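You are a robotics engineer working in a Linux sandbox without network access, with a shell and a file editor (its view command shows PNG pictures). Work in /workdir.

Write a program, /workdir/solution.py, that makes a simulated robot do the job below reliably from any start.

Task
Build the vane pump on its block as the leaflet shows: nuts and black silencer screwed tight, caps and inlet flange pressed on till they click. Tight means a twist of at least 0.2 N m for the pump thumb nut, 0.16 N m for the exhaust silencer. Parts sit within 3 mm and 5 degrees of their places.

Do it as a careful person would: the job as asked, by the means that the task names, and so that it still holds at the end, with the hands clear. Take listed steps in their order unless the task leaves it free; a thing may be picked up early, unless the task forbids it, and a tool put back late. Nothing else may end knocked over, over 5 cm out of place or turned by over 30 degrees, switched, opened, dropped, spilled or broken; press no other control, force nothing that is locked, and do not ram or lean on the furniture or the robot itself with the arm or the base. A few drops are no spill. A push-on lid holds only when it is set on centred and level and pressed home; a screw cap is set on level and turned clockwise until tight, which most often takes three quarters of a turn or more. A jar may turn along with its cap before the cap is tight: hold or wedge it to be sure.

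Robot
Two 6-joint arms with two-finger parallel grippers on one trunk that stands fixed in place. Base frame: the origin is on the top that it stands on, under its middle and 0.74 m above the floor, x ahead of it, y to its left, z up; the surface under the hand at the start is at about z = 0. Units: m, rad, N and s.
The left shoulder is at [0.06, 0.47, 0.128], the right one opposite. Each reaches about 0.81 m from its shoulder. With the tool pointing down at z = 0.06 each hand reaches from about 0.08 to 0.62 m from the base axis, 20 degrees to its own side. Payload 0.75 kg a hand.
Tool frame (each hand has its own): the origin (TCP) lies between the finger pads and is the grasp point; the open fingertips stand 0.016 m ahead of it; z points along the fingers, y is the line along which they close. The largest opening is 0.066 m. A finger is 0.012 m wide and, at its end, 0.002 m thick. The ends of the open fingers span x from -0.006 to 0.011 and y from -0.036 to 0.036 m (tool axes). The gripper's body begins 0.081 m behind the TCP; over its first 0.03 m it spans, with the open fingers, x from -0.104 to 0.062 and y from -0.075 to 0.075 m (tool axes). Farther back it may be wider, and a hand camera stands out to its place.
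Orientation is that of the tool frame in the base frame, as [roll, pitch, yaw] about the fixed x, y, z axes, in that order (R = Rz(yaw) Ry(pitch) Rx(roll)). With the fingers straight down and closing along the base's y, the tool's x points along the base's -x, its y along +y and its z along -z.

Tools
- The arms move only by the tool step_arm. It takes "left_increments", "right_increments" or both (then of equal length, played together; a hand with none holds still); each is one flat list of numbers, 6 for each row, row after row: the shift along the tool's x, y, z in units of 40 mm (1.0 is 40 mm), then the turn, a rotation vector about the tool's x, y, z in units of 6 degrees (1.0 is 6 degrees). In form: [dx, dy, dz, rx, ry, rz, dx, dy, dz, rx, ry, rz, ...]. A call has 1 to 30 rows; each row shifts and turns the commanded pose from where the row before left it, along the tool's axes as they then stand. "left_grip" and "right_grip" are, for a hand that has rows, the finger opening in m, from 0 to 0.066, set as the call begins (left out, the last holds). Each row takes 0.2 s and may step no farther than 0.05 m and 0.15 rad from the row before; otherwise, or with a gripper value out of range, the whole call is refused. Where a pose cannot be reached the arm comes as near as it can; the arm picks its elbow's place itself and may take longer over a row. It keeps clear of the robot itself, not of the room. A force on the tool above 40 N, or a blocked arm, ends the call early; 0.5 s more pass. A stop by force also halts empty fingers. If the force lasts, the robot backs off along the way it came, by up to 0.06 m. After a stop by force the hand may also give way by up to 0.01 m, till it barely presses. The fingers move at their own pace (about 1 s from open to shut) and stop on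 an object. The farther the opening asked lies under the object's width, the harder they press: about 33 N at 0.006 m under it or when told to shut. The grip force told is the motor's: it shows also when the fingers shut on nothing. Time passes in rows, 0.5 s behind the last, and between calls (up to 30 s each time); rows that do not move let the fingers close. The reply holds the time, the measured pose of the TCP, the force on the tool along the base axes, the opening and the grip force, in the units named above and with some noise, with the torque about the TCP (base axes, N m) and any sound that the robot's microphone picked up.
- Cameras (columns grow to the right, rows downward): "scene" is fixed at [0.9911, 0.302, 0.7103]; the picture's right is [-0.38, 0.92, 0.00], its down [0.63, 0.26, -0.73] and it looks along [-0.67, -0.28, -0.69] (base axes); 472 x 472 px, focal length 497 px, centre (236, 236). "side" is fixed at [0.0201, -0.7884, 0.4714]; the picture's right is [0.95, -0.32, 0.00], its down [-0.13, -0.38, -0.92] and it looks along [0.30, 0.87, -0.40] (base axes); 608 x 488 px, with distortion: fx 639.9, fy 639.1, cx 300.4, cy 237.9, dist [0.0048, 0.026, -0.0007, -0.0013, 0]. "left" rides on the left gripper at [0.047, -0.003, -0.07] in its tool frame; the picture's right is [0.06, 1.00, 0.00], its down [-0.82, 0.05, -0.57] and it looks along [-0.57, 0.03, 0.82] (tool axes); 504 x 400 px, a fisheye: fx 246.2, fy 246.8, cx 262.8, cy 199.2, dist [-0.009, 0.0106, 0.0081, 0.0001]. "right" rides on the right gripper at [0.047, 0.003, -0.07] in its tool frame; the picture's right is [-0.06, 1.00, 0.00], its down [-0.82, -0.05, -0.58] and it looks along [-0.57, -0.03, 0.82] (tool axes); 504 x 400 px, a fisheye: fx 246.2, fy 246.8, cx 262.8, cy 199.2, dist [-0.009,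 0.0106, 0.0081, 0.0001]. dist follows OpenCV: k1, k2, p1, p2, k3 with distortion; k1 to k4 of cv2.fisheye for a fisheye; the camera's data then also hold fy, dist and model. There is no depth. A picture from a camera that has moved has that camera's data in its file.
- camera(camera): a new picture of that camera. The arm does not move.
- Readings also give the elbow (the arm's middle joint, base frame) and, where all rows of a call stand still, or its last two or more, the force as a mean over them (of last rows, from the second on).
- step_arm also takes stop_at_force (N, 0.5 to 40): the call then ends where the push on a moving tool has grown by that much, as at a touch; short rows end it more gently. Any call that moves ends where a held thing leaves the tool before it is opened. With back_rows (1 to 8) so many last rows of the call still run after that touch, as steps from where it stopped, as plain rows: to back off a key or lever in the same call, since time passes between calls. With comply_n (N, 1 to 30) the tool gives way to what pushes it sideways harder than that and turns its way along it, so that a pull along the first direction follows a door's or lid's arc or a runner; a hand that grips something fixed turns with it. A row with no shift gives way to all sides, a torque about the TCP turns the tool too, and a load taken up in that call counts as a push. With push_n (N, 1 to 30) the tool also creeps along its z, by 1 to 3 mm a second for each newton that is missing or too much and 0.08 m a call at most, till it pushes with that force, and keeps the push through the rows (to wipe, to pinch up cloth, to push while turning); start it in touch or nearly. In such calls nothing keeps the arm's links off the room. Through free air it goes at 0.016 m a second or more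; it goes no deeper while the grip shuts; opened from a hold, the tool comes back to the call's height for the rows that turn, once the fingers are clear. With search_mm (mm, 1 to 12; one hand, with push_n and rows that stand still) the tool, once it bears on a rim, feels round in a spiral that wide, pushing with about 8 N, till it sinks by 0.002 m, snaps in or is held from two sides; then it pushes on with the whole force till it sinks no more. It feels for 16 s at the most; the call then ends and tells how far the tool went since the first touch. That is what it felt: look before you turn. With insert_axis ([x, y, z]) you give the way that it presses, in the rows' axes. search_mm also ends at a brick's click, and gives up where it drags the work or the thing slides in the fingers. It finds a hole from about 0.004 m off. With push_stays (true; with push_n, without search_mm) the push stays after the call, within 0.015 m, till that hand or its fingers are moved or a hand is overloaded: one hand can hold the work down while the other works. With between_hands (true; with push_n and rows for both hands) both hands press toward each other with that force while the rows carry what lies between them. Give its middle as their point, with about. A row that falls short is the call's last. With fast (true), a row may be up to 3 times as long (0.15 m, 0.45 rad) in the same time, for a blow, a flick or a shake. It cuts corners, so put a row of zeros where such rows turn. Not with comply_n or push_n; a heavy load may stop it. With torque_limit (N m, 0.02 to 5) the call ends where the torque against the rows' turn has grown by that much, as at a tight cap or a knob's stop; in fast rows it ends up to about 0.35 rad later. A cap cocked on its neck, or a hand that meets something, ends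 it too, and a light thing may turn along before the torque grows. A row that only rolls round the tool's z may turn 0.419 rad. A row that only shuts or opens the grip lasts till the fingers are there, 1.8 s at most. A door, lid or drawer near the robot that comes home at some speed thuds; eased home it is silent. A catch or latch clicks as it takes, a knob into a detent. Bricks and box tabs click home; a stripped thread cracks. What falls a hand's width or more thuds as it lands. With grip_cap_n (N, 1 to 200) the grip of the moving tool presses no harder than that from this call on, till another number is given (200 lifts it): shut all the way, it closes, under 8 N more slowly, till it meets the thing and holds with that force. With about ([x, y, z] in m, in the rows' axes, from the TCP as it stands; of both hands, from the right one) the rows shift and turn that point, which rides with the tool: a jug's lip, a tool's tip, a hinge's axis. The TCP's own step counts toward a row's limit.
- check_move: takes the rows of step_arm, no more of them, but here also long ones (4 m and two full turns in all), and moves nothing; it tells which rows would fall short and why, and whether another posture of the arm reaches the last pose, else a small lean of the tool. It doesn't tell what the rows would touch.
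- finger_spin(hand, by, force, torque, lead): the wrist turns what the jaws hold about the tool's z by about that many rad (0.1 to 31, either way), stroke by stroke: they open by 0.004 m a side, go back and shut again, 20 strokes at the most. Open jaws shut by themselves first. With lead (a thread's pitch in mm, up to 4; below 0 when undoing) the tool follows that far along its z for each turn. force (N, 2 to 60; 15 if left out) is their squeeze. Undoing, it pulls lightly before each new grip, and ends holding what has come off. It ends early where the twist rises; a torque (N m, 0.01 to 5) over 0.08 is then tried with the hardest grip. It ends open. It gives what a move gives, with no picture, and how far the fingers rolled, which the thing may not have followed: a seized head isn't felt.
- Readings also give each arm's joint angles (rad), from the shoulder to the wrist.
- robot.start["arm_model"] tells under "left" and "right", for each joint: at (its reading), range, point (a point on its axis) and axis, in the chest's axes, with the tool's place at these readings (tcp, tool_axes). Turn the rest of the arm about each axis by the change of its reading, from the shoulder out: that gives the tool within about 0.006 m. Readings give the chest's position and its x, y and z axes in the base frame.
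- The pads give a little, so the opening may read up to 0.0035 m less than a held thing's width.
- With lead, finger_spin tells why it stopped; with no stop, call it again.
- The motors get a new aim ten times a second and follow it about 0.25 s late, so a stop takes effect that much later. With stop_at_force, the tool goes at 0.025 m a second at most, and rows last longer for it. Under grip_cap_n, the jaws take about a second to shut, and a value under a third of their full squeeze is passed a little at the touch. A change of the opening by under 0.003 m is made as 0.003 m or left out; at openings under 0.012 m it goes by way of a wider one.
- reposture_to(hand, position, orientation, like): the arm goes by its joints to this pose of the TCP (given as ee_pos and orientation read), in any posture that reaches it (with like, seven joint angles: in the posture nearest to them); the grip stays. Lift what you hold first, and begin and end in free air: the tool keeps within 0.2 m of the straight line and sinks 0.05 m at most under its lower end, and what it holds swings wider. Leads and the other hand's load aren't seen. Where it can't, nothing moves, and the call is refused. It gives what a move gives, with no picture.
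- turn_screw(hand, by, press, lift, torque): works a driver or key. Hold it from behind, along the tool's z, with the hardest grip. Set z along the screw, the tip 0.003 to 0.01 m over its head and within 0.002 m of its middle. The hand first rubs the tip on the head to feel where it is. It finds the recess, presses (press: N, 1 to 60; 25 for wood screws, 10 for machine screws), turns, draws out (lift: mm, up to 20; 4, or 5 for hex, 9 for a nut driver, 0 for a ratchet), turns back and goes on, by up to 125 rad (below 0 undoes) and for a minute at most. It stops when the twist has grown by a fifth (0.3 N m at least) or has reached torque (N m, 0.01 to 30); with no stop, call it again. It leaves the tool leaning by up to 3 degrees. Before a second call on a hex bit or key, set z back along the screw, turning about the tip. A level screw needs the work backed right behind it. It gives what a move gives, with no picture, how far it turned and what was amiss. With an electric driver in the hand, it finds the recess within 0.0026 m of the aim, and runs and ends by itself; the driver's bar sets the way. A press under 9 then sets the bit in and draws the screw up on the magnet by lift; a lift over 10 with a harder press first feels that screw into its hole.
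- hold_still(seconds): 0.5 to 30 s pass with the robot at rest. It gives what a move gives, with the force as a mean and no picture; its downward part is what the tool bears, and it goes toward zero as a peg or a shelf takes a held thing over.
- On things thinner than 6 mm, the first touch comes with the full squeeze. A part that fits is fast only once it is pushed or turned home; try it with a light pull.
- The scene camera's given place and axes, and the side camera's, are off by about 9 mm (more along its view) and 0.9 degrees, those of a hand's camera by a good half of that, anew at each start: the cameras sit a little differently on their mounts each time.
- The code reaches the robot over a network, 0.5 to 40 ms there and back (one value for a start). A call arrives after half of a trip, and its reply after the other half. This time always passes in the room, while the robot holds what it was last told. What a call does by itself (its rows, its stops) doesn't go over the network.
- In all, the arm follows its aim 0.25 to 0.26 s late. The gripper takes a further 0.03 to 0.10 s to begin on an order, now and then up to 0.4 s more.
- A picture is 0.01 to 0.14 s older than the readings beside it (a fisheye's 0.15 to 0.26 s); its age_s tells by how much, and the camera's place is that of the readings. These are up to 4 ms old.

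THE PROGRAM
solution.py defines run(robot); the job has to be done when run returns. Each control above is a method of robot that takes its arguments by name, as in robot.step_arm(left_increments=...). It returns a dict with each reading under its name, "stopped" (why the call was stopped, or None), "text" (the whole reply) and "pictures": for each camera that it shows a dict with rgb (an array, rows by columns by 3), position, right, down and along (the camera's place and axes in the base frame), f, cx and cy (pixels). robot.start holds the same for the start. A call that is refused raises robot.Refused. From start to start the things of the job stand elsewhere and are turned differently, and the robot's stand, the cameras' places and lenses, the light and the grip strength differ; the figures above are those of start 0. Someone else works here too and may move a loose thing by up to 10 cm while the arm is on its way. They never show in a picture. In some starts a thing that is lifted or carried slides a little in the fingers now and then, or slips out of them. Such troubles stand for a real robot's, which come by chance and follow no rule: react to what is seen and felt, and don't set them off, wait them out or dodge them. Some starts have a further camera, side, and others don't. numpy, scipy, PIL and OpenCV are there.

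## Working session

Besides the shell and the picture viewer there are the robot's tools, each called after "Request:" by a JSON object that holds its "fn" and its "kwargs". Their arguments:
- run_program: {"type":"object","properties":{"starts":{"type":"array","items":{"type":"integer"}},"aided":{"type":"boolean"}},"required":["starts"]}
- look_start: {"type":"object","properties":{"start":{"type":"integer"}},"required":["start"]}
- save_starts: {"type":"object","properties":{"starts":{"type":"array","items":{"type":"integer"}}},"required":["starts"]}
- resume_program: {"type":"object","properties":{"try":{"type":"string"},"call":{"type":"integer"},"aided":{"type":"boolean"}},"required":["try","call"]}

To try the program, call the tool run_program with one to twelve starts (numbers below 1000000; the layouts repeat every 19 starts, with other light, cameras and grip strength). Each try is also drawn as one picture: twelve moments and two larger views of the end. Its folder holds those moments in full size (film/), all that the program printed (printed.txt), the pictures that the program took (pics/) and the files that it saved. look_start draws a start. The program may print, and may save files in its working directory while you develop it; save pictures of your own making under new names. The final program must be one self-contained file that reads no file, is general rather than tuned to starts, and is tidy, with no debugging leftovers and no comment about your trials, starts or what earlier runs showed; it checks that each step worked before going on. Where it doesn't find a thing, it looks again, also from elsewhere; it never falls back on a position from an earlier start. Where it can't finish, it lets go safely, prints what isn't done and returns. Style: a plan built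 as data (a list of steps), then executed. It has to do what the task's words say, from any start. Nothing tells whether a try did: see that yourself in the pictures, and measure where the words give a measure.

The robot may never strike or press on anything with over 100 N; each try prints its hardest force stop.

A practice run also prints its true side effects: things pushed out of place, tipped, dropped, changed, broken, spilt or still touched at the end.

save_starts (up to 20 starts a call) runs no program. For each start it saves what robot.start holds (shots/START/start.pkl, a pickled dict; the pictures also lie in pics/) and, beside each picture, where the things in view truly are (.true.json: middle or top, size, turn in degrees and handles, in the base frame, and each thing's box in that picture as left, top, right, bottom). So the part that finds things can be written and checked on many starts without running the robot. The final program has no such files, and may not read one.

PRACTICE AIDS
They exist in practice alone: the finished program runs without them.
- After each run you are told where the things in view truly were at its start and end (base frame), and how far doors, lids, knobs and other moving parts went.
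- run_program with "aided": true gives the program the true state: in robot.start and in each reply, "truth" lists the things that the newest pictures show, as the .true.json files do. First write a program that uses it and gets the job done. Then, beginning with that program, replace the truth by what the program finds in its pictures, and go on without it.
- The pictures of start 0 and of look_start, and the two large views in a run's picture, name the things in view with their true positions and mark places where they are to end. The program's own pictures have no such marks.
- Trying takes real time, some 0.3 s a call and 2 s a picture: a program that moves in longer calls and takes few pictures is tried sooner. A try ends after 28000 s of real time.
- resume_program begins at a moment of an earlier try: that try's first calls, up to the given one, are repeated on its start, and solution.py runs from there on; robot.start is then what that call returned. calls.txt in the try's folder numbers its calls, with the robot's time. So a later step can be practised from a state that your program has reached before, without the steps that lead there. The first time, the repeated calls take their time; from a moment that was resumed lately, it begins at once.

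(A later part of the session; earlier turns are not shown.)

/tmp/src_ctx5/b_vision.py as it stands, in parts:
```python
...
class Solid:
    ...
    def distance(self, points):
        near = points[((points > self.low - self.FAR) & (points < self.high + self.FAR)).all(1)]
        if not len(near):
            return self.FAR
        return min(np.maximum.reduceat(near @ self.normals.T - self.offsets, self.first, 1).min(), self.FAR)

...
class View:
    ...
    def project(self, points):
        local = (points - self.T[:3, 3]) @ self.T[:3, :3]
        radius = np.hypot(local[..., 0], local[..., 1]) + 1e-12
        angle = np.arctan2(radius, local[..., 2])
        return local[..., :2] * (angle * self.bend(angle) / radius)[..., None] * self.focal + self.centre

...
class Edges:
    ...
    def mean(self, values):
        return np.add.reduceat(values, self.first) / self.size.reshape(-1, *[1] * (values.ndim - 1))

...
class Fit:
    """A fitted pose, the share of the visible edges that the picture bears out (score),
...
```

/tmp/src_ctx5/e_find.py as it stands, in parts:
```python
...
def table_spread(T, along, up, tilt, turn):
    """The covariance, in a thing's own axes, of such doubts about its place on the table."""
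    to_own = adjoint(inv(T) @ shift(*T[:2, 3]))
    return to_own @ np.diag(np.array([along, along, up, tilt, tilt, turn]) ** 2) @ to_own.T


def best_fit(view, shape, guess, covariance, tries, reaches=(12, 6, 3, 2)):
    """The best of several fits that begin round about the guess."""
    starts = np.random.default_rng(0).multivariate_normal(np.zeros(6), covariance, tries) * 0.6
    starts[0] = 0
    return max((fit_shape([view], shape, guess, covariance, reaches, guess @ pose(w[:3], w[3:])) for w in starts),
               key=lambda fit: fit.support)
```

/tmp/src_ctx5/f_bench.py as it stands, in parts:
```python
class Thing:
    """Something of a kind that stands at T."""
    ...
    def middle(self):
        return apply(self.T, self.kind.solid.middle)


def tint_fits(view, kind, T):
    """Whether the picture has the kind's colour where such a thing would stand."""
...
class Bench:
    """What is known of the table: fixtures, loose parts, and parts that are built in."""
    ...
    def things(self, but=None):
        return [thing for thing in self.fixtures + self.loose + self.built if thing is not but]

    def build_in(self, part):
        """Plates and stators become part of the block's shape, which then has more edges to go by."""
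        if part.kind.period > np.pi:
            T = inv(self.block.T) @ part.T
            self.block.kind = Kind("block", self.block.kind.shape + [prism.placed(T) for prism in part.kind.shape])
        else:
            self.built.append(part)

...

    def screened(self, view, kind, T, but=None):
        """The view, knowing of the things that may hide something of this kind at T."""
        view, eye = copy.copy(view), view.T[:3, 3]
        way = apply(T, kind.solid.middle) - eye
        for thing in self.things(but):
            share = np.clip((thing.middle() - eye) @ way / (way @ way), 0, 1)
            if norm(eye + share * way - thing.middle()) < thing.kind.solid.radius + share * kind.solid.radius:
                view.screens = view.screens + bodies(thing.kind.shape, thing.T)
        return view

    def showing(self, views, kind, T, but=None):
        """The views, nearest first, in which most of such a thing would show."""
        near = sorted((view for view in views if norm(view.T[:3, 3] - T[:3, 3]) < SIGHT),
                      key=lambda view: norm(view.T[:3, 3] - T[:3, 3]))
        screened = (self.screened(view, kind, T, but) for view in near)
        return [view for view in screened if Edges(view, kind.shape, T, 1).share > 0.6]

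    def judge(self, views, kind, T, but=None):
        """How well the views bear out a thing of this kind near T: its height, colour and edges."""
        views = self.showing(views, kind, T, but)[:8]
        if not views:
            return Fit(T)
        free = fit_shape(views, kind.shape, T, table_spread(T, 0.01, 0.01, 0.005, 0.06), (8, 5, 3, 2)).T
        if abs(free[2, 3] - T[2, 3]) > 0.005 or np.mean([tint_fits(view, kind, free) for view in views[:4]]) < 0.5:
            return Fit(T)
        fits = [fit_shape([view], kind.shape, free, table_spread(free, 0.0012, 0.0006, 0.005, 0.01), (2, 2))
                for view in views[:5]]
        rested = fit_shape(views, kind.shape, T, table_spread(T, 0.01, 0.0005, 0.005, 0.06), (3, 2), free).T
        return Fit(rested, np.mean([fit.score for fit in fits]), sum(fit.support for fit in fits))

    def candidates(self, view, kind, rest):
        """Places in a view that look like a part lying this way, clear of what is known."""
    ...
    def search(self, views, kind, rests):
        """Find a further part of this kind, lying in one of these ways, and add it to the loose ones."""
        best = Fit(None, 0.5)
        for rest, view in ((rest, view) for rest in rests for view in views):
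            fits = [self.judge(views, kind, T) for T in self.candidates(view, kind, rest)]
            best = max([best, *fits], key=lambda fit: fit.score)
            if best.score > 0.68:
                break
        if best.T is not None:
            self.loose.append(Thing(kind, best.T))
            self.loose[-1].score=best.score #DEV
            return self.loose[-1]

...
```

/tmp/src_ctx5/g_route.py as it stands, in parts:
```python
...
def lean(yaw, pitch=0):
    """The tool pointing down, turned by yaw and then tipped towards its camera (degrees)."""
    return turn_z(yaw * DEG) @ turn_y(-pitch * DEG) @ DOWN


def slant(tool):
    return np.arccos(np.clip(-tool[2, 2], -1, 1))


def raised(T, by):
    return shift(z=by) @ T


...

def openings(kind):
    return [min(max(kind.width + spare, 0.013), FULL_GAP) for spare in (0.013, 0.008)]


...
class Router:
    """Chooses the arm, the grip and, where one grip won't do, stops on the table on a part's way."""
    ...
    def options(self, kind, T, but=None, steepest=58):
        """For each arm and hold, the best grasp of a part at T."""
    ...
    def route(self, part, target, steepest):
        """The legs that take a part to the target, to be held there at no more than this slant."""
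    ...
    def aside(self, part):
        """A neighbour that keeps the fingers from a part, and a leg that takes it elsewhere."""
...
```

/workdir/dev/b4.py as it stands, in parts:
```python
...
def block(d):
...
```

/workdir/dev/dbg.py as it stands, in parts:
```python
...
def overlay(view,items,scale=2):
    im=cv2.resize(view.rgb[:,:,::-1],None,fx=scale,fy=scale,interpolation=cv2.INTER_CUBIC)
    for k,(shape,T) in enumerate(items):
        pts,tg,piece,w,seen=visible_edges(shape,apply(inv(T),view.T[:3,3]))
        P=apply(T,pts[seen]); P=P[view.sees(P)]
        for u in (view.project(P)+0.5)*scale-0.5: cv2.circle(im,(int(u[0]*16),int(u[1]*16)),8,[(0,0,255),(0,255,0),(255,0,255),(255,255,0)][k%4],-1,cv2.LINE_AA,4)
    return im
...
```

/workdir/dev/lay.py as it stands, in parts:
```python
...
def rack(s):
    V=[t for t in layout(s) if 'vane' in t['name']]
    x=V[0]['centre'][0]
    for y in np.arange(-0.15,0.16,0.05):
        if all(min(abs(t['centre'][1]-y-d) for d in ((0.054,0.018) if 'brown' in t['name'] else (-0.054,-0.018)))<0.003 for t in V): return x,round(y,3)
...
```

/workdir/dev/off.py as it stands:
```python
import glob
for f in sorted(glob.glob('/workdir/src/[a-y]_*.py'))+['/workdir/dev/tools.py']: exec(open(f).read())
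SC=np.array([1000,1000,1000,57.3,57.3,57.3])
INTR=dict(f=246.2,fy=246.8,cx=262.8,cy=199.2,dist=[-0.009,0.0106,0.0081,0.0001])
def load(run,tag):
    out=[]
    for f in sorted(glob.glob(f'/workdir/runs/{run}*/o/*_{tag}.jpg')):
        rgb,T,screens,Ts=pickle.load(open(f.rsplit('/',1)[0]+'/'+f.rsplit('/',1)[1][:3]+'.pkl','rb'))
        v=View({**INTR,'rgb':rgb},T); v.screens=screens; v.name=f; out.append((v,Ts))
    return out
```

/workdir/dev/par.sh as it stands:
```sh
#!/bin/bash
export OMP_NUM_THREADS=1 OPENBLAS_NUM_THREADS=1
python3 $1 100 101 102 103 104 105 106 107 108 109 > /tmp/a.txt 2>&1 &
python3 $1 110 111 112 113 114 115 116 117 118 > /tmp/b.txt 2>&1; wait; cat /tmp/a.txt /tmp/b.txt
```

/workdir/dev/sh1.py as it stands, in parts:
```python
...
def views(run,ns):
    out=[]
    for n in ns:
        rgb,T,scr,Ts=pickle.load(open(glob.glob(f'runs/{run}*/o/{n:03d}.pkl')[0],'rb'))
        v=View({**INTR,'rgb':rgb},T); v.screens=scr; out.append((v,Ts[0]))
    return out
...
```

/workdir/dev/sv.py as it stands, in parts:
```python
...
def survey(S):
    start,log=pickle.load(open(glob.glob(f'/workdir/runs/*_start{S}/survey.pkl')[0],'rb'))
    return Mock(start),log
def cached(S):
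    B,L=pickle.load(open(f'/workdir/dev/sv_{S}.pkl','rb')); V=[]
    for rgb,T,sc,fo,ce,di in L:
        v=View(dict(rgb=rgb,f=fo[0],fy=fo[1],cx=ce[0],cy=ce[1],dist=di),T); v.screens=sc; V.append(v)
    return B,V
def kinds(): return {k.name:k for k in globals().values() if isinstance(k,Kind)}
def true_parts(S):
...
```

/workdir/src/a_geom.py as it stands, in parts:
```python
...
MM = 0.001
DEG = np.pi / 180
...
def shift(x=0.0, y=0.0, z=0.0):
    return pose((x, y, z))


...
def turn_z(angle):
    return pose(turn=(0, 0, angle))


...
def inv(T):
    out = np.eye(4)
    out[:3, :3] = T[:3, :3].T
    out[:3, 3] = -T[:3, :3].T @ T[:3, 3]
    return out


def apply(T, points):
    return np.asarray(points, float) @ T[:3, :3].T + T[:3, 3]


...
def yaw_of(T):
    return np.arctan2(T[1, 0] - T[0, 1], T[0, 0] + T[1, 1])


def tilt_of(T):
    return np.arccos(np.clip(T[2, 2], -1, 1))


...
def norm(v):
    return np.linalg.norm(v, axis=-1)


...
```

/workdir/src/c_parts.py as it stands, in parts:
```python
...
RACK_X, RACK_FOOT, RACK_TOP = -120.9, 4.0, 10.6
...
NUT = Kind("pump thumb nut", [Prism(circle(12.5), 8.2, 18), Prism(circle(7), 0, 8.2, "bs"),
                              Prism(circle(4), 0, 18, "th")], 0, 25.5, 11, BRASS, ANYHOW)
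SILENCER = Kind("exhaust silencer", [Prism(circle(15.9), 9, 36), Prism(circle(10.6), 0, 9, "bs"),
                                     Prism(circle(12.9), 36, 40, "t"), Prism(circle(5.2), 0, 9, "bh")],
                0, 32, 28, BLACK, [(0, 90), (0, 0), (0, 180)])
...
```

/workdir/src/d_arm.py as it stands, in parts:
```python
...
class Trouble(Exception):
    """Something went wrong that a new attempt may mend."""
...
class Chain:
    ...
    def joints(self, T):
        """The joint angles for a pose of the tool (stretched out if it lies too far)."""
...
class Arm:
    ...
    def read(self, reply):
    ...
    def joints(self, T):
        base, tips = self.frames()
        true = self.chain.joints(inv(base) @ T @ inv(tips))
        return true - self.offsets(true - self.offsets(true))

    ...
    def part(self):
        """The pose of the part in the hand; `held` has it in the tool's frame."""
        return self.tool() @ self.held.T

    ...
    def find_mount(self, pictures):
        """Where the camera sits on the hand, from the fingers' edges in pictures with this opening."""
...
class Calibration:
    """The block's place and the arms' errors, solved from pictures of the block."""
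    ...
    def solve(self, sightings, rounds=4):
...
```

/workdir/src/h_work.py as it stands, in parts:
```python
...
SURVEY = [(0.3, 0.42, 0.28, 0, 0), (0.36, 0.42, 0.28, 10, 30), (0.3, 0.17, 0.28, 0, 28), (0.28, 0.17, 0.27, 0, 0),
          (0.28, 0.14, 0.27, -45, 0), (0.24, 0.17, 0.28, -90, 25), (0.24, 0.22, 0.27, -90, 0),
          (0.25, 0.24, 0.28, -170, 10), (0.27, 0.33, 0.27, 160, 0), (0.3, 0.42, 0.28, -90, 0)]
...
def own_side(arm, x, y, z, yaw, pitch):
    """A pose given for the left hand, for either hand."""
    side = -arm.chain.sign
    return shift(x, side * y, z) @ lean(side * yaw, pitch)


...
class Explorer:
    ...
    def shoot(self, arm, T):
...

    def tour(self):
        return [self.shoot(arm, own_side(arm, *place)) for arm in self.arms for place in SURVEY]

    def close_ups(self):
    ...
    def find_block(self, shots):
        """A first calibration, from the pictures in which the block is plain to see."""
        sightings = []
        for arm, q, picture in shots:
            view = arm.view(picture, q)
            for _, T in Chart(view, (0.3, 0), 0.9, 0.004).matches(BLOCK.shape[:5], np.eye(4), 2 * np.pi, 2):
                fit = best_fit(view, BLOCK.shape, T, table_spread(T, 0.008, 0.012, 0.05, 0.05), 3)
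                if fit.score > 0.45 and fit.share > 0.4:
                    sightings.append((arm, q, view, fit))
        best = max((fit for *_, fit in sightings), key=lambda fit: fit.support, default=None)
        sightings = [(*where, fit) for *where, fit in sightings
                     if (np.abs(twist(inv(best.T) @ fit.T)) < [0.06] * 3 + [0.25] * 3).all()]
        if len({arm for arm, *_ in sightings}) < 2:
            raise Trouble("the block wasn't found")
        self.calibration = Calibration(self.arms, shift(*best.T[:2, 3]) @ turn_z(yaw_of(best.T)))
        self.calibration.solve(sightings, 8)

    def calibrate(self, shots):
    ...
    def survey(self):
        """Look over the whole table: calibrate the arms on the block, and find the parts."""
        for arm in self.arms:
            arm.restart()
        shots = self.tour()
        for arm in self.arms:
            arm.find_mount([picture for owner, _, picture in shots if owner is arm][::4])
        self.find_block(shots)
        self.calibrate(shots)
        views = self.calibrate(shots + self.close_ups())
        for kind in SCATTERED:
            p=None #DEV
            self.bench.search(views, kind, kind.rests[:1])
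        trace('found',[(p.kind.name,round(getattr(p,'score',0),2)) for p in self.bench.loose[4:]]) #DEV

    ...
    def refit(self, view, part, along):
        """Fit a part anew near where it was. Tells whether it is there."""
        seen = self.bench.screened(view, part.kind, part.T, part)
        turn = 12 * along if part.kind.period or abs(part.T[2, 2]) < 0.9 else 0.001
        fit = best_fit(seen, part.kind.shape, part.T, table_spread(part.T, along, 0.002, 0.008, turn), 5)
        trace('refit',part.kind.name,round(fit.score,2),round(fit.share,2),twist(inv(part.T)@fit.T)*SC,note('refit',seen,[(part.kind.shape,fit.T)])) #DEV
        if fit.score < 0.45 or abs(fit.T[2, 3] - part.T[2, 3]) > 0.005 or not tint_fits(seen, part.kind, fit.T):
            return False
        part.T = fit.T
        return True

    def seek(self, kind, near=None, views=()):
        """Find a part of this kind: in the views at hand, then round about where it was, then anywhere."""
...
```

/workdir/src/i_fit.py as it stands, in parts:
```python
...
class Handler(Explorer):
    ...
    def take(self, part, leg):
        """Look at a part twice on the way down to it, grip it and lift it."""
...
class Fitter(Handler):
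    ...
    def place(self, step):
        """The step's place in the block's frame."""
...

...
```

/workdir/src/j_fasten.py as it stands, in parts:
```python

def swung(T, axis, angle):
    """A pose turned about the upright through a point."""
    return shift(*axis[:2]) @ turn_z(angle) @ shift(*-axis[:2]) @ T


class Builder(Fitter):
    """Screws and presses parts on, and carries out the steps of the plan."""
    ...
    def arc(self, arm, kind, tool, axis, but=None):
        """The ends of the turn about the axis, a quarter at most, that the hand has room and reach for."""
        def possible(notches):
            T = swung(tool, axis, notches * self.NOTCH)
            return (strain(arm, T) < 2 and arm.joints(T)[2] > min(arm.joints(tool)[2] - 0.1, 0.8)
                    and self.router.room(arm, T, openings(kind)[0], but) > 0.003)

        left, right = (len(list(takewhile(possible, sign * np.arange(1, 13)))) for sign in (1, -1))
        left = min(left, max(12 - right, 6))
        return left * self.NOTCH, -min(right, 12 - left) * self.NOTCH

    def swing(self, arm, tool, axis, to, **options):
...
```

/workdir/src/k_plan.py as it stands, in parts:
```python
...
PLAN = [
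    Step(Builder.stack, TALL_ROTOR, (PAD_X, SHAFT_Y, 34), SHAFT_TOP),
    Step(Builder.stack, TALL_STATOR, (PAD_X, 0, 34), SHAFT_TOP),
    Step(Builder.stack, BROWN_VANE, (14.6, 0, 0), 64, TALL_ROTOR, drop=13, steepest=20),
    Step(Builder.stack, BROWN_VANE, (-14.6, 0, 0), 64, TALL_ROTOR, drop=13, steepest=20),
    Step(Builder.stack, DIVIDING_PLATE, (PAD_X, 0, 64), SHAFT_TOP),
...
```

```bash
cd /workdir && cat dev/sv.py | head -20; cat > dev/r3.py <<'EOF'
exec(open('/workdir/dev/sv.py').read())
import time
def trace(*a): pass
def bench_of(S):
    K=kinds(); B,V=cached(S); L=[Thing(K[n],T) for n,T in pickle.load(open(f'/workdir/dev/bench_{S}.pkl','rb'))]
    b=Bench(B); b.fixtures=[b.block]+L[1:5]; b.loose=L[5:]; return b
def show(l): return f"{l.arm.side[0]}{slant(l.take.tool)/DEG:.0f}/{slant(l.give.tool)/DEG:.0f}({l.take.cost:.1f},{l.give.cost:.1f})"
for S in map(int,sys.argv[1:]):
    r,log=survey(S); F=Builder(r); F.bench=b=bench_of(S); F.router=R=Router(b,F.arms); out=[]; t=time.time(); n=0
    for s in PLAN:
        k=s.kind; seat=b.block.T@F.place(s); T=raised(seat,s.drop); p=min((p for p in b.loose if p.kind is k),key=lambda p:norm(p.T[:3,3]-T[:3,3]))
        legs=R.route(p,T,s.steepest); pre=''
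        if legs is None:
            o,l=R.aside(p)
            if o: o.T=l.target; pre='ASIDE '+o.kind.name; legs=R.route(p,T,s.steepest)
        n+=len(legs or [])
        if not legs or len(legs)>3 or pre or max(l.take.cost+l.give.cost for l in legs)>2: out.append(k.name.split()[0][:2]+k.name.split()[-1][:3]+':'+pre+('>'.join(map(show,legs)) if legs else 'NONE'))
        p.T=seat
        if s.torque and legs:
            a=F.arc(legs[-1].arm,k,legs[-1].give.tool,seat[:3,3],p)
            o=[(arm,g,*F.arc(arm,k,g.tool,seat[:3,3],p)) for (arm,_),g in R.options(k,seat,p,s.steepest).items()]
            arm,g,f,l=min(o,key=lambda w:w[1].cost+1/(0.01+w[2]-w[3])); out.append(f'[{(a[0]-a[1])/DEG:.0f} {arm.side[0]}{slant(g.tool)/DEG:.0f} {(f-l)/DEG:.0f} q3={arm.joints(g.tool)[2]:.2f}]')
        b.loose.remove(p); b.build_in(p)
    print(S%19,round(time.time()-t),n,' '.join(out),flush=True)
EOF
time dev/par.sh dev/r3.py
```

```text
exec(open('/workdir/dev/off.py').read())
from lay import layout,rack
class Mock:
    def __init__(s,start): s.start=start
def survey(S):
    start,log=pickle.load(open(glob.glob(f'/workdir/runs/*_start{S}/survey.pkl')[0],'rb'))
    return Mock(start),log
def cached(S):
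    B,L=pickle.load(open(f'/workdir/dev/sv_{S}.pkl','rb')); V=[]
    for rgb,T,sc,fo,ce,di in L:
        v=View(dict(rgb=rgb,f=fo[0],fy=fo[1],cx=ce[0],cy=ce[1],dist=di),T); v.screens=sc; V.append(v)
    return B,V
def kinds(): return {k.name:k for k in globals().values() if isinstance(k,Kind)}
def true_parts(S):
    out=[]
    for t in layout(S%19):
        k=kinds()[t['name']]; c=t['centre']
        if 'vane' in k.name: continue
        if k is SILENCER: T=shift(*c)@turn_z(t['yaw']*DEG)@turn_y(-np.pi/2)@shift(z=-0.02)
        else: T=shift(c[0],c[1])@turn_z((t['yaw']+90)*DEG)
5 35 18 [90 r0 90 q3=1.21] [90 l0 90 q3=1.23] [82 l0 90 q3=0.95]
6 37 18 punut:NONE [90 l0 90 q3=1.35] [82 l0 90 q3=1.20]
7 32 19 enpla:r30/30(0.5,1.5) [90 l8 90 q3=0.78] [90 l0 90 q3=1.10] [82 l0 75 q3=0.99]
8 42 21 enpla:r30/30(0.7,1.5) [90 l8 90 q3=0.77] [90 l0 90 q3=1.09] [82 l0 75 q3=0.98]
9 27 19 [90 r0 90 q3=1.14] [90 r8 90 q3=0.83] [82 r0 75 q3=1.55]
10 30 17 dipla:l22/23(0.3,1.7) [90 r0 90 q3=1.51] [90 r0 90 q3=1.13] exsil:ASIDE inlet flanger45/45(0.9,0.8)>r0/0(0.0,0.0) [82 r0 75 q3=1.85]
11 25 18 [90 r0 90 q3=1.08] [90 r8 90 q3=0.76] [82 r0 75 q3=1.52]
12 25 17 [90 l0 90 q3=1.30] [90 l0 90 q3=1.66] [82 l0 90 q3=1.54]
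13 26 18 [90 r0 90 q3=1.05] [30 l0 90 q3=1.06] [82 r0 75 q3=1.45]
14 35 18 brvan:l15/15(0.8,1.3) [90 r0 90 q3=1.36] [90 l0 90 q3=1.34] exsil:r37/52(0.9,1.1)>r0/0(0.0,0.0) [82 l0 90 q3=1.03]
15 20 17 [90 r0 90 q3=1.11] [90 r8 90 q3=0.79] [82 r0 75 q3=1.53]
16 23 17 [90 l4 90 q3=0.90] [90 l0 90 q3=1.28] [82 l0 75 q3=1.15]
17 72 21 enpla:r30/30(0.6,1.5) [82 l8 90 q3=0.77] [90 l0 90 q3=1.09] [82 l0 75 q3=0.98]
18 31 19 [90 l0 90 q3=1.01] [90 l0 90 q3=1.46] [82 l0 90 q3=1.28]
0 43 21 enpla:r30/30(0.6,1.5) [22 l8 90 q3=0.76] [90 l0 90 q3=1.09] [82 l0 75 q3=0.98]
1 29 19 [90 l0 90 q3=0.85] [90 l0 90 q3=1.33] [82 l0 75 q3=1.19]
2 39 20 [22 l8 90 q3=0.78] [90 l0 90 q3=1.10] [82 l0 75 q3=0.99]
3 33 19 [90 l0 90 q3=0.98] [90 l0 90 q3=1.44] [82 l0 90 q3=1.27]
4 35 18 enpla:r30/30(0.6,1.5) [90 l0 90 q3=1.17] [90 l0 90 q3=1.54] [82 l0 75 q3=1.46]
real	5m26.465s
user	10m35.752s
sys	0m0.815s
```

```bash
cd /workdir && python3 - <<'EOF'
def sub(f,a,b):
    s=open(f).read(); assert s.count(a)==1,(f,a); open(f,'w').write(s.replace(a,b))
f='src/j_fasten.py'
sub(f,'''        left, right = (len(list(takewhile(possible, sign * np.arange(1, 13)))) for sign in (1, -1))
        left = min(left, max(12 - right, 6))
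        return left * self.NOTCH, -min(right, 12 - left) * self.NOTCH
''','''        free = set(filter(possible, range(-20, 21)))
        spans = [(first, len(list(takewhile(free.__contains__, range(first - 1, first - 13, -1))))) for first in free]
        first, span = max(spans, key=lambda pair: pair[1] - 0.2 * abs(pair[0] - pair[1] / 2), default=(0, 0))
        return first * self.NOTCH, (first - span) * self.NOTCH
''')
EOF
cat > dev/r4.py <<'EOF'
exec(open('/workdir/dev/r3.py').read().split('for S in')[0])
S=101; r,log=survey(S); F=Builder(r); F.bench=b=bench_of(S); F.router=R=Router(b,F.arms)
for s in PLAN[:10]:
    p=[p for p in b.loose if p.kind is s.kind][0]; p.T=b.block.T@F.place(s); b.loose.remove(p); b.build_in(p)
print(b.block.T[:3,3])
for p in b.loose: print(p.kind.name,p.T[:3,3].round(3),{(a.side,i):round(g.cost,1) for (a,i),g in R.options(p.kind,p.T,p).items()} if p.kind is NUT else '')
for s in PLAN[10:12]:
    T=raised(b.block.T@F.place(s),s.drop)
    for st in (10,16): print(st,{(a.side,i):(round(g.cost,1),round(slant(g.tool)/DEG)) for (a,i),g in R.options(NUT,T,None,st).items()})
    for a in F.arms: print(a.joints(T@lean(0)@shift(z=-0.022)).round(2))
EOF
python3 dev/r4.py
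```

```text
[0.303 0.053 0.   ]
exhaust silencer [0.318 0.408 0.016] 
inlet flange [0.463 0.173 0.   ] 
pump thumb nut [ 0.366 -0.117  0.   ] {}
pump thumb nut [ 0.365 -0.116  0.   ] {}
shaft cap [ 0.439 -0.24  -0.   ] 
ballast cap [ 0.219  0.101 -0.   ] 
10 {('left', 0): (np.float64(0.2), 4), ('right', 0): (np.float64(0.3), 4), ('left', 1): (np.float64(0.1), 4), ('right', 1): (np.float64(0.3), 4), ('left', 23): (np.float64(0.3), 8), ('right', 23): (np.float64(0.4), 8), ('left', 24): (np.float64(0.1), 0), ('right', 24): (np.float64(0.4), 0), ('left', 25): (np.float64(0.3), 8), ('right', 25): (np.float64(0.3), 8)}
16 {('left', 0): (np.float64(0.1), 4), ('right', 0): (np.float64(0.3), 4), ('left', 1): (np.float64(0.1), 4), ('right', 1): (np.float64(0.2), 4), ('left', 22): (np.float64(0.5), 15), ('right', 22): (np.float64(0.5), 15), ('left', 23): (np.float64(0.2), 8), ('right', 23): (np.float64(0.3), 8), ('left', 24): (np.float64(0.1), 0), ('right', 24): (np.float64(0.4), 0), ('left', 25): (np.float64(0.2), 8), ('right', 25): (np.float64(0.2), 8), ('left', 26): (np.float64(0.5), 15), ('right', 26): (np.float64(0.5), 15)}
[ 1.03  0.67  0.86 -0.    1.6   1.05]
[ 1.05  0.8   0.63 -0.    1.71  1.04]
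10 {('left', 0): (np.float64(0.1), 4), ('left', 1): (np.float64(0.1), 4), ('left', 23): (np.float64(0.3), 8), ('left', 24): (np.float64(0.1), 0), ('left', 25): (np.float64(0.3), 8)}
16 {('left', 0): (np.float64(0.1), 4), ('left', 1): (np.float64(0.1), 4), ('left', 22): (np.float64(0.5), 15), ('left', 23): (np.float64(0.2), 8), ('left', 24): (np.float64(0.1), 0), ('left', 25): (np.float64(0.2), 8), ('left', 26): (np.float64(0.5), 15)}
[ 0.94  0.38  1.36 -0.    1.41  0.96]
[ 1.12  1.06  0.2  -0.    1.89  1.11]
```

```bash
cd /workdir && cat dev/sv8.py; ls -la dev/bench_101.pkl dev/sv8.py src/f_bench.py; time dev/par.sh dev/sv8.py
```

```text
exec(open('/workdir/dev/sv.py').read())
import time
for S in map(int,sys.argv[1:]):
    B,V=cached(S); rx,ry=rack(S%19); W=B@inv(shift(rx-RACK_X*MM,ry)); b=Bench(B); t=time.time()
    sc=b.find_leaflet(V); t1=time.time(); out=[]
    TP=[(k,W@T) for k,T in true_parts(S)]
    for k in SCATTERED:
        p=b.search(V,k,k.rests[:1])
        if p is None: out.append('MISS '+k.name); continue
        T=min((T for kk,T in TP if kk is k),key=lambda T:norm(T[:3,3]-p.T[:3,3])); d=norm(T[:3,3]-p.T[:3,3])
        a=abs(wrap(yaw_of(inv(T)@p.T),k.period)) if k.period else tilt_of(inv(T)@p.T)
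        if d>0.004 or a>0.06: out.append(f'BAD {k.name} {d*1000:.0f} {a*57:.0f}')
    print(S,'leaflet',round(sc,2),(twist(inv(B)@b.fixtures[-1].T)*SC)[[0,1,5]].round(),round(t1-t,1),round(time.time()-t1,1),out,np.round([p.score for p in b.loose[4:]],2),flush=True)
    pickle.dump([(t.kind.name,t.T) for t in b.things()],open(f'/workdir/dev/bench_{S}.pkl','wb'))
-rw-r--r-- 1 agent agent 3793 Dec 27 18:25 dev/bench_101.pkl
-rw-r--r-- 1 agent agent  949 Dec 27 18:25 dev/sv8.py
-rw-r--r-- 1 agent agent 6625 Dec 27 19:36 src/f_bench.py
100 leaflet 0.61 [213. 101.  -3.] 0.4 14.6 [] [0.84 0.7  0.81 0.84 0.75 0.81 0.79 0.89 0.85 0.81 0.82 0.85]
101 leaflet 0.49 [217. -55.  -2.] 0.5 12.5 [] [0.73 0.81 0.81 0.85 0.76 0.8  0.74 0.69 0.72 0.87 0.83 0.72]
102 leaflet 0.53 [226. -18.   3.] 0.6 18.1 [] [0.73 0.68 0.89 0.87 0.85 0.73 0.79 0.64 0.86 0.81 0.8  0.81]
103 leaflet 0.64 [209. -14.   2.] 0.6 13.0 [] [0.82 0.76 0.86 0.86 0.89 0.86 0.81 0.81 0.81 0.79 0.84 0.82]
104 leaflet 0.63 [202. -38.  -3.] 0.5 27.0 [] [0.57 0.77 0.82 0.85 0.64 0.86 0.7  0.57 0.81 0.86 0.84 0.81]
105 leaflet 0.56 [214. -43.   4.] 0.4 18.7 ['BAD exhaust silencer 28 90'] [0.82 0.69 0.84 0.87 0.8  0.86 0.71 0.88 0.77 0.83 0.84 0.84]
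106 leaflet 0.53 [231.  -7.   0.] 0.5 18.2 [] [0.67 0.73 0.86 0.86 0.73 0.7  0.77 0.69 0.77 0.85 0.8  0.85]
107 leaflet 0.5 [207.  71.   4.] 0.6 11.7 [] [0.69 0.69 0.84 0.81 0.69 0.74 0.7  0.62 0.72 0.81 0.83 0.74]
108 leaflet 0.52 [211.  61.   4.] 0.5 24.1 [] [0.58 0.81 0.81 0.84 0.82 0.76 0.72 0.73 0.82 0.79 0.75 0.81]
109 leaflet 0.6 [210. -33.   4.] 0.5 12.6 [] [0.85 0.81 0.8  0.76 0.76 0.81 0.85 0.71 0.82 0.8  0.83 0.79]
110 leaflet 0.48 [215.  10.  -5.] 0.4 13.8 [] [0.9  0.74 0.86 0.86 0.82 0.86 0.85 0.73 0.82 0.81 0.86 0.82]
111 leaflet 0.56 [223.   1.   1.] 0.5 12.9 [] [0.72 0.74 0.83 0.79 0.86 0.79 0.77 0.75 0.79 0.76 0.85 0.85]
112 leaflet 0.61 [219.  12.   0.] 0.6 21.1 ['BAD exhaust silencer 44 178'] [0.73 0.69 0.81 0.86 0.68 0.74 0.68 0.72 0.77 0.84 0.8  0.76]
113 leaflet 0.58 [195. -15.  -2.] 0.6 15.8 [] [0.73 0.81 0.87 0.87 0.72 0.81 0.74 0.92 0.76 0.86 0.78 0.84]
114 leaflet 0.63 [231. -38.  -0.] 0.5 12.1 [] [0.88 0.85 0.89 0.88 0.89 0.76 0.73 0.96 0.86 0.83 0.85 0.83]
115 leaflet 0.57 [200. -14.   1.] 0.5 21.1 [] [0.78 0.76 0.86 0.77 0.8  0.77 0.67 0.71 0.85 0.74 0.81 0.82]
116 leaflet 0.58 [216. -16.   2.] 0.4 12.7 [] [0.8  0.69 0.84 0.78 0.79 0.82 0.73 0.73 0.82 0.81 0.86 0.81]
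117 leaflet 0.59 [204.   5.  -1.] 0.5 28.0 [] [0.68 0.65 0.8  0.78 0.69 0.79 0.67 0.73 0.69 0.78 0.82 0.78]
118 leaflet 0.52 [194.   1.   4.] 0.5 11.3 [] [0.87 0.75 0.82 0.81 0.79 0.82 0.82 0.68 0.75 0.84 0.84 0.76]
real	2m56.140s
user	5m14.951s
sys	0m11.609s
```

```bash
cd /workdir && cat > dev/sv12.py <<'EOF'
exec(open('/workdir/dev/sv.py').read())
for S in range(100,119):
    L=pickle.load(open(f'/workdir/dev/bench_{S}.pkl','rb')); N=[T for n,T in L if 'nut' in n]
    if norm(N[0][:3,3]-N[1][:3,3])<0.03: print(S,'dup',N[0][:3,3],N[1][:3,3])
for S in (105,112):
    B,V=cached(S); rx,ry=rack(S%19); W=B@inv(shift(rx-RACK_X*MM,ry)); b=Bench(B); K=kinds()
    L=[Thing(K[n],T) for n,T in pickle.load(open(f'/workdir/dev/bench_{S}.pkl','rb'))]; b.fixtures=L[:5]; b.loose=L[5:15]
    T0=[W@T for k,T in true_parts(S) if k is SILENCER][0]; print(S,'true',round(b.judge(V,SILENCER,T0).score,2),apply(T0,(0,0,0.02)))
    for i,v in enumerate(V):
        c=[(round(f.score,2),round(f.support),round(tilt_of(inv(T0)@f.T)/DEG)) for f in (b.judge(V,SILENCER,T) for T in b.candidates(v,SILENCER,SILENCER.rests[0])) if f.score]
        if c: print(i,c)
EOF
python3 dev/sv12.py
```

```text
101 dup [ 0.366 -0.117  0.   ] [ 0.365 -0.116  0.   ]
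114 dup [ 0.324 -0.16   0.   ] [ 0.324 -0.158  0.   ]
105 true 0.47 [0.267 0.047 0.016]
3 [(np.float64(0.7), 81, 90), (np.float64(0.48), 69, 4), (np.float64(0.48), 57, 87), (np.float64(0.71), 81, 91)]
4 [(np.float64(0.7), 81, 90), (np.float64(0.48), 69, 4), (np.float64(0.39), 51, 177)]
5 [(np.float64(0.45), 54, 93), (np.float64(0.41), 53, 174), (np.float64(0.7), 81, 90)]
6 [(np.float64(0.4), 52, 174), (np.float64(0.7), 81, 91)]
7 [(np.float64(0.4), 52, 179), (np.float64(0.48), 68, 3), (np.float64(0.4), 53, 174)]
8 [(np.float64(0.39), 52, 80), (np.float64(0.71), 81, 91)]
12 [(np.float64(0.7), 81, 90), (np.float64(0.47), 68, 5), (np.float64(0.48), 57, 87)]
14 [(np.float64(0.7), 81, 90), (np.float64(0.48), 69, 4), (np.float64(0.49), 58, 87)]
15 [(np.float64(0.7), 81, 91), (np.float64(0.43), 54, 83), (np.float64(0.4), 52, 177)]
16 [(np.float64(0.48), 69, 4), (np.float64(0.49), 57, 90), (np.float64(0.41), 53, 176), (np.float64(0.7), 81, 90)]
112 true 0.66 [ 0.523 -0.026  0.016]
2 [(np.float64(0.55), 60, 172), (np.float64(0.39), 45, 70)]
4 [(np.float64(0.66), 81, 1), (np.float64(0.34), 36, 121), (np.float64(0.39), 45, 70), (np.float64(0.39), 40, 106), (np.float64(0.63), 68, 179), (np.float64(0.66), 81, 1)]
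5 [(np.float64(0.67), 82, 1), (np.float64(0.38), 44, 73), (np.float64(0.38), 39, 96), (np.float64(0.67), 75, 178), (np.float64(0.39), 45, 77), (np.float64(0.67), 82, 0)]
8 [(np.float64(0.42), 5, 77)]
11 [(np.float64(0.67), 83, 0), (np.float64(0.67), 82, 0), (np.float64(0.68), 76, 179), (np.float64(0.38), 43, 83)]
12 [(np.float64(0.67), 82, 0), (np.float64(0.68), 76, 179), (np.float64(0.38), 43, 81), (np.float64(0.67), 82, 0)]
13 [(np.float64(0.67), 82, 0), (np.float64(0.38), 36, 84), (np.float64(0.68), 76, 179), (np.float64(0.38), 42, 84), (np.float64(0.67), 82, 0)]
14 [(np.float64(0.67), 82, 0), (np.float64(0.67), 82, 1), (np.float64(0.68), 76, 179), (np.float64(0.39), 44, 80)]
```

```bash
cd /workdir && python3 - <<'EOF'
def sub(f,a,b):
    s=open(f).read(); assert s.count(a)==1,(f,a); open(f,'w').write(s.replace(a,b))
f='src/f_bench.py'
sub(f,'''        if abs(free[2, 3] - T[2, 3]) > 0.005 or np.mean([tint_fits(view, kind, free) for view in views[:4]]) < 0.5:
            return Fit(T)
''','''        if (abs(free[2, 3] - T[2, 3]) > 0.005 or self.taken(apply(free, [kind.solid.middle]), but)
                or np.mean([tint_fits(view, kind, free) for view in views[:4]]) < 0.5):
            return Fit(T)
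''')
sub(f,'''    def screened(''','''    def taken(self, points, but=None):
        return any(thing.kind.solid.distance(apply(inv(thing.T), points)) < 0 for thing in self.things(but))

    def screened(''')
sub(f,'''        best = Fit(None, 0.5)
''','''        best = Fit(None)
''')
sub(f,'''            best = max([best, *fits], key=lambda fit: fit.score)
''','''            best = max([best, *(fit for fit in fits if fit.score > 0.5)], key=lambda fit: fit.score ** 3 * fit.support)
''')
EOF
cat > dev/sv13.py <<'EOF'
exec(open('/workdir/dev/sv.py').read())
exec(open('/workdir/dev/dbg.py').read().split('def note')[0])
S=105
B,V=cached(S); rx,ry=rack(S%19); W=B@inv(shift(rx-RACK_X*MM,ry)); b=Bench(B); K=kinds()
L=[Thing(K[n],T) for n,T in pickle.load(open(f'/workdir/dev/bench_{S}.pkl','rb'))]; b.fixtures=L[:5]; b.loose=L[5:15]
T0=[W@T for k,T in true_parts(S) if k is SILENCER][0]; T1=L[15].T; ims=[]
for v in b.showing(V,SILENCER,T0)[:5]:
    im=overlay(v,[(SILENCER.shape,T0),(SILENCER.shape,T1)],5); c=(v.project(apply(T0,(0,0,0.02)))*5).astype(int); im=cv2.copyMakeBorder(im,200,200,200,200,0); ims.append(im[c[1]+20:c[1]+380,c[0]+20:c[0]+380])
cv2.imwrite('v/a.png',np.hstack(ims))
EOF
python3 dev/sv13.py
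```

```text
(no output)
```

View /workdir/v/a.png

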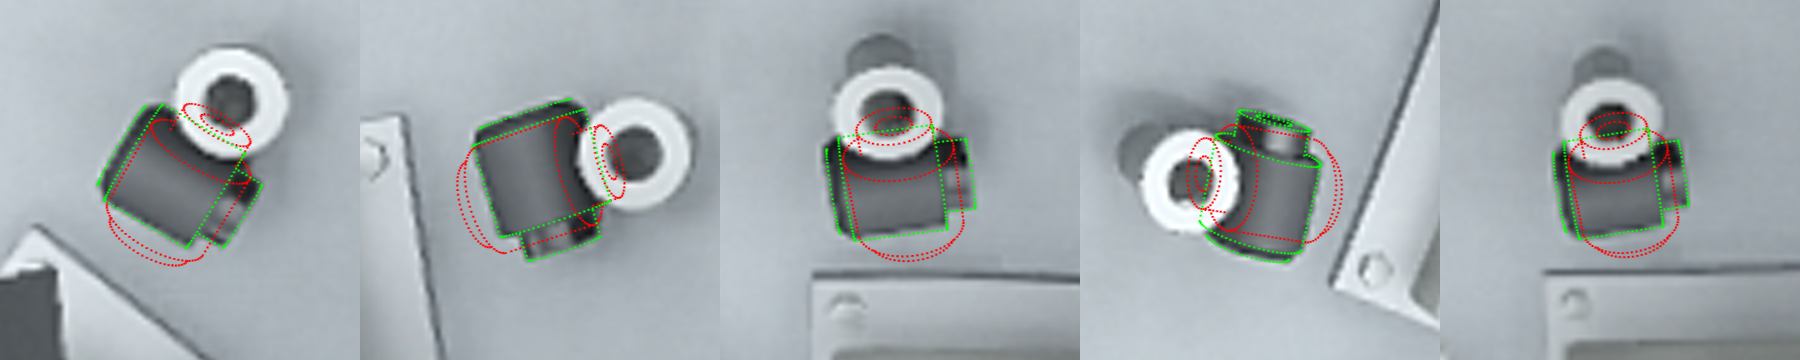

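```bash
cd /workdir && python3 - <<'EOF'
def sub(f,a,b):
    s=open(f).read(); assert s.count(a)==1,(f,a); open(f,'w').write(s.replace(a,b))
sw='''def swung(T, axis, angle):
    """A pose turned about the upright through a point."""
    return shift(*axis[:2]) @ turn_z(angle) @ shift(*-axis[:2]) @ T


'''
sub('src/j_fasten.py',sw,'')
sub('src/g_route.py','def openings(',sw+'def openings(')
f='src/h_work.py'
sub(f,'''        fit = best_fit(seen, part.kind.shape, part.T, table_spread(part.T, along, 0.002, 0.008, turn), 5)
''','''        fit, reverse = (best_fit(seen, part.kind.shape, T, table_spread(T, along, 0.002, 0.008, turn), 5)
                        for T in (part.T, swung(part.T, part.middle(), np.pi)))
        fit = reverse if reverse.support > 1.15 * fit.support + 2 and turn > 0.001 else fit
''')
sub(f,'''    def tour(self):
        return [self.shoot(arm, own_side(arm, *place)) for arm in self.arms for place in SURVEY]
''','''    def tour(self, higher=0):
        return [self.shoot(arm, raised(own_side(arm, *place), higher)) for arm in self.arms for place in SURVEY]
''')
sub(f,'''        """A first calibration, from the pictures in which the block is plain to see."""''','''        """A first calibration, from the pictures in which the block is plain to see. Tells whether it is."""''')
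sub(f,'''            raise Trouble("the block wasn't found")
        self.calibration = Calibration(self.arms, shift(*best.T[:2, 3]) @ turn_z(yaw_of(best.T)))
        self.calibration.solve(sightings, 8)
''','''            return False
        self.calibration = Calibration(self.arms, shift(*best.T[:2, 3]) @ turn_z(yaw_of(best.T)))
        self.calibration.solve(sightings, 8)
        return True
''')
sub(f,'''        shots = self.tour()
        for arm in self.arms:
            arm.find_mount([picture for owner, _, picture in shots if owner is arm][::4])
        self.find_block(shots)
''','''        for higher in (0, -0.04, 0.04):
            shots = self.tour(higher)
            for arm in self.arms:
                arm.find_mount([picture for owner, _, picture in shots if owner is arm][::4])
            if self.find_block(shots):
                break
        else:
            raise Trouble("the block wasn't found")
''')
sub(f,"            p=None #DEV\n","")
EOF
cat > dev/mk.sh <<'EOF'
#!/bin/bash
cd /workdir; python3 dev/build.py a,b,c,d,e,f,g,h,i,j,k,dev/dbg.py$1
EOF
chmod +x dev/mk.sh; dev/mk.sh; df -h /workdir | tail -1; du -sh runs
```

```text
1965 lines
/dev/vda        252G  3.1G   79G   4% /
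1.3G	runs
```

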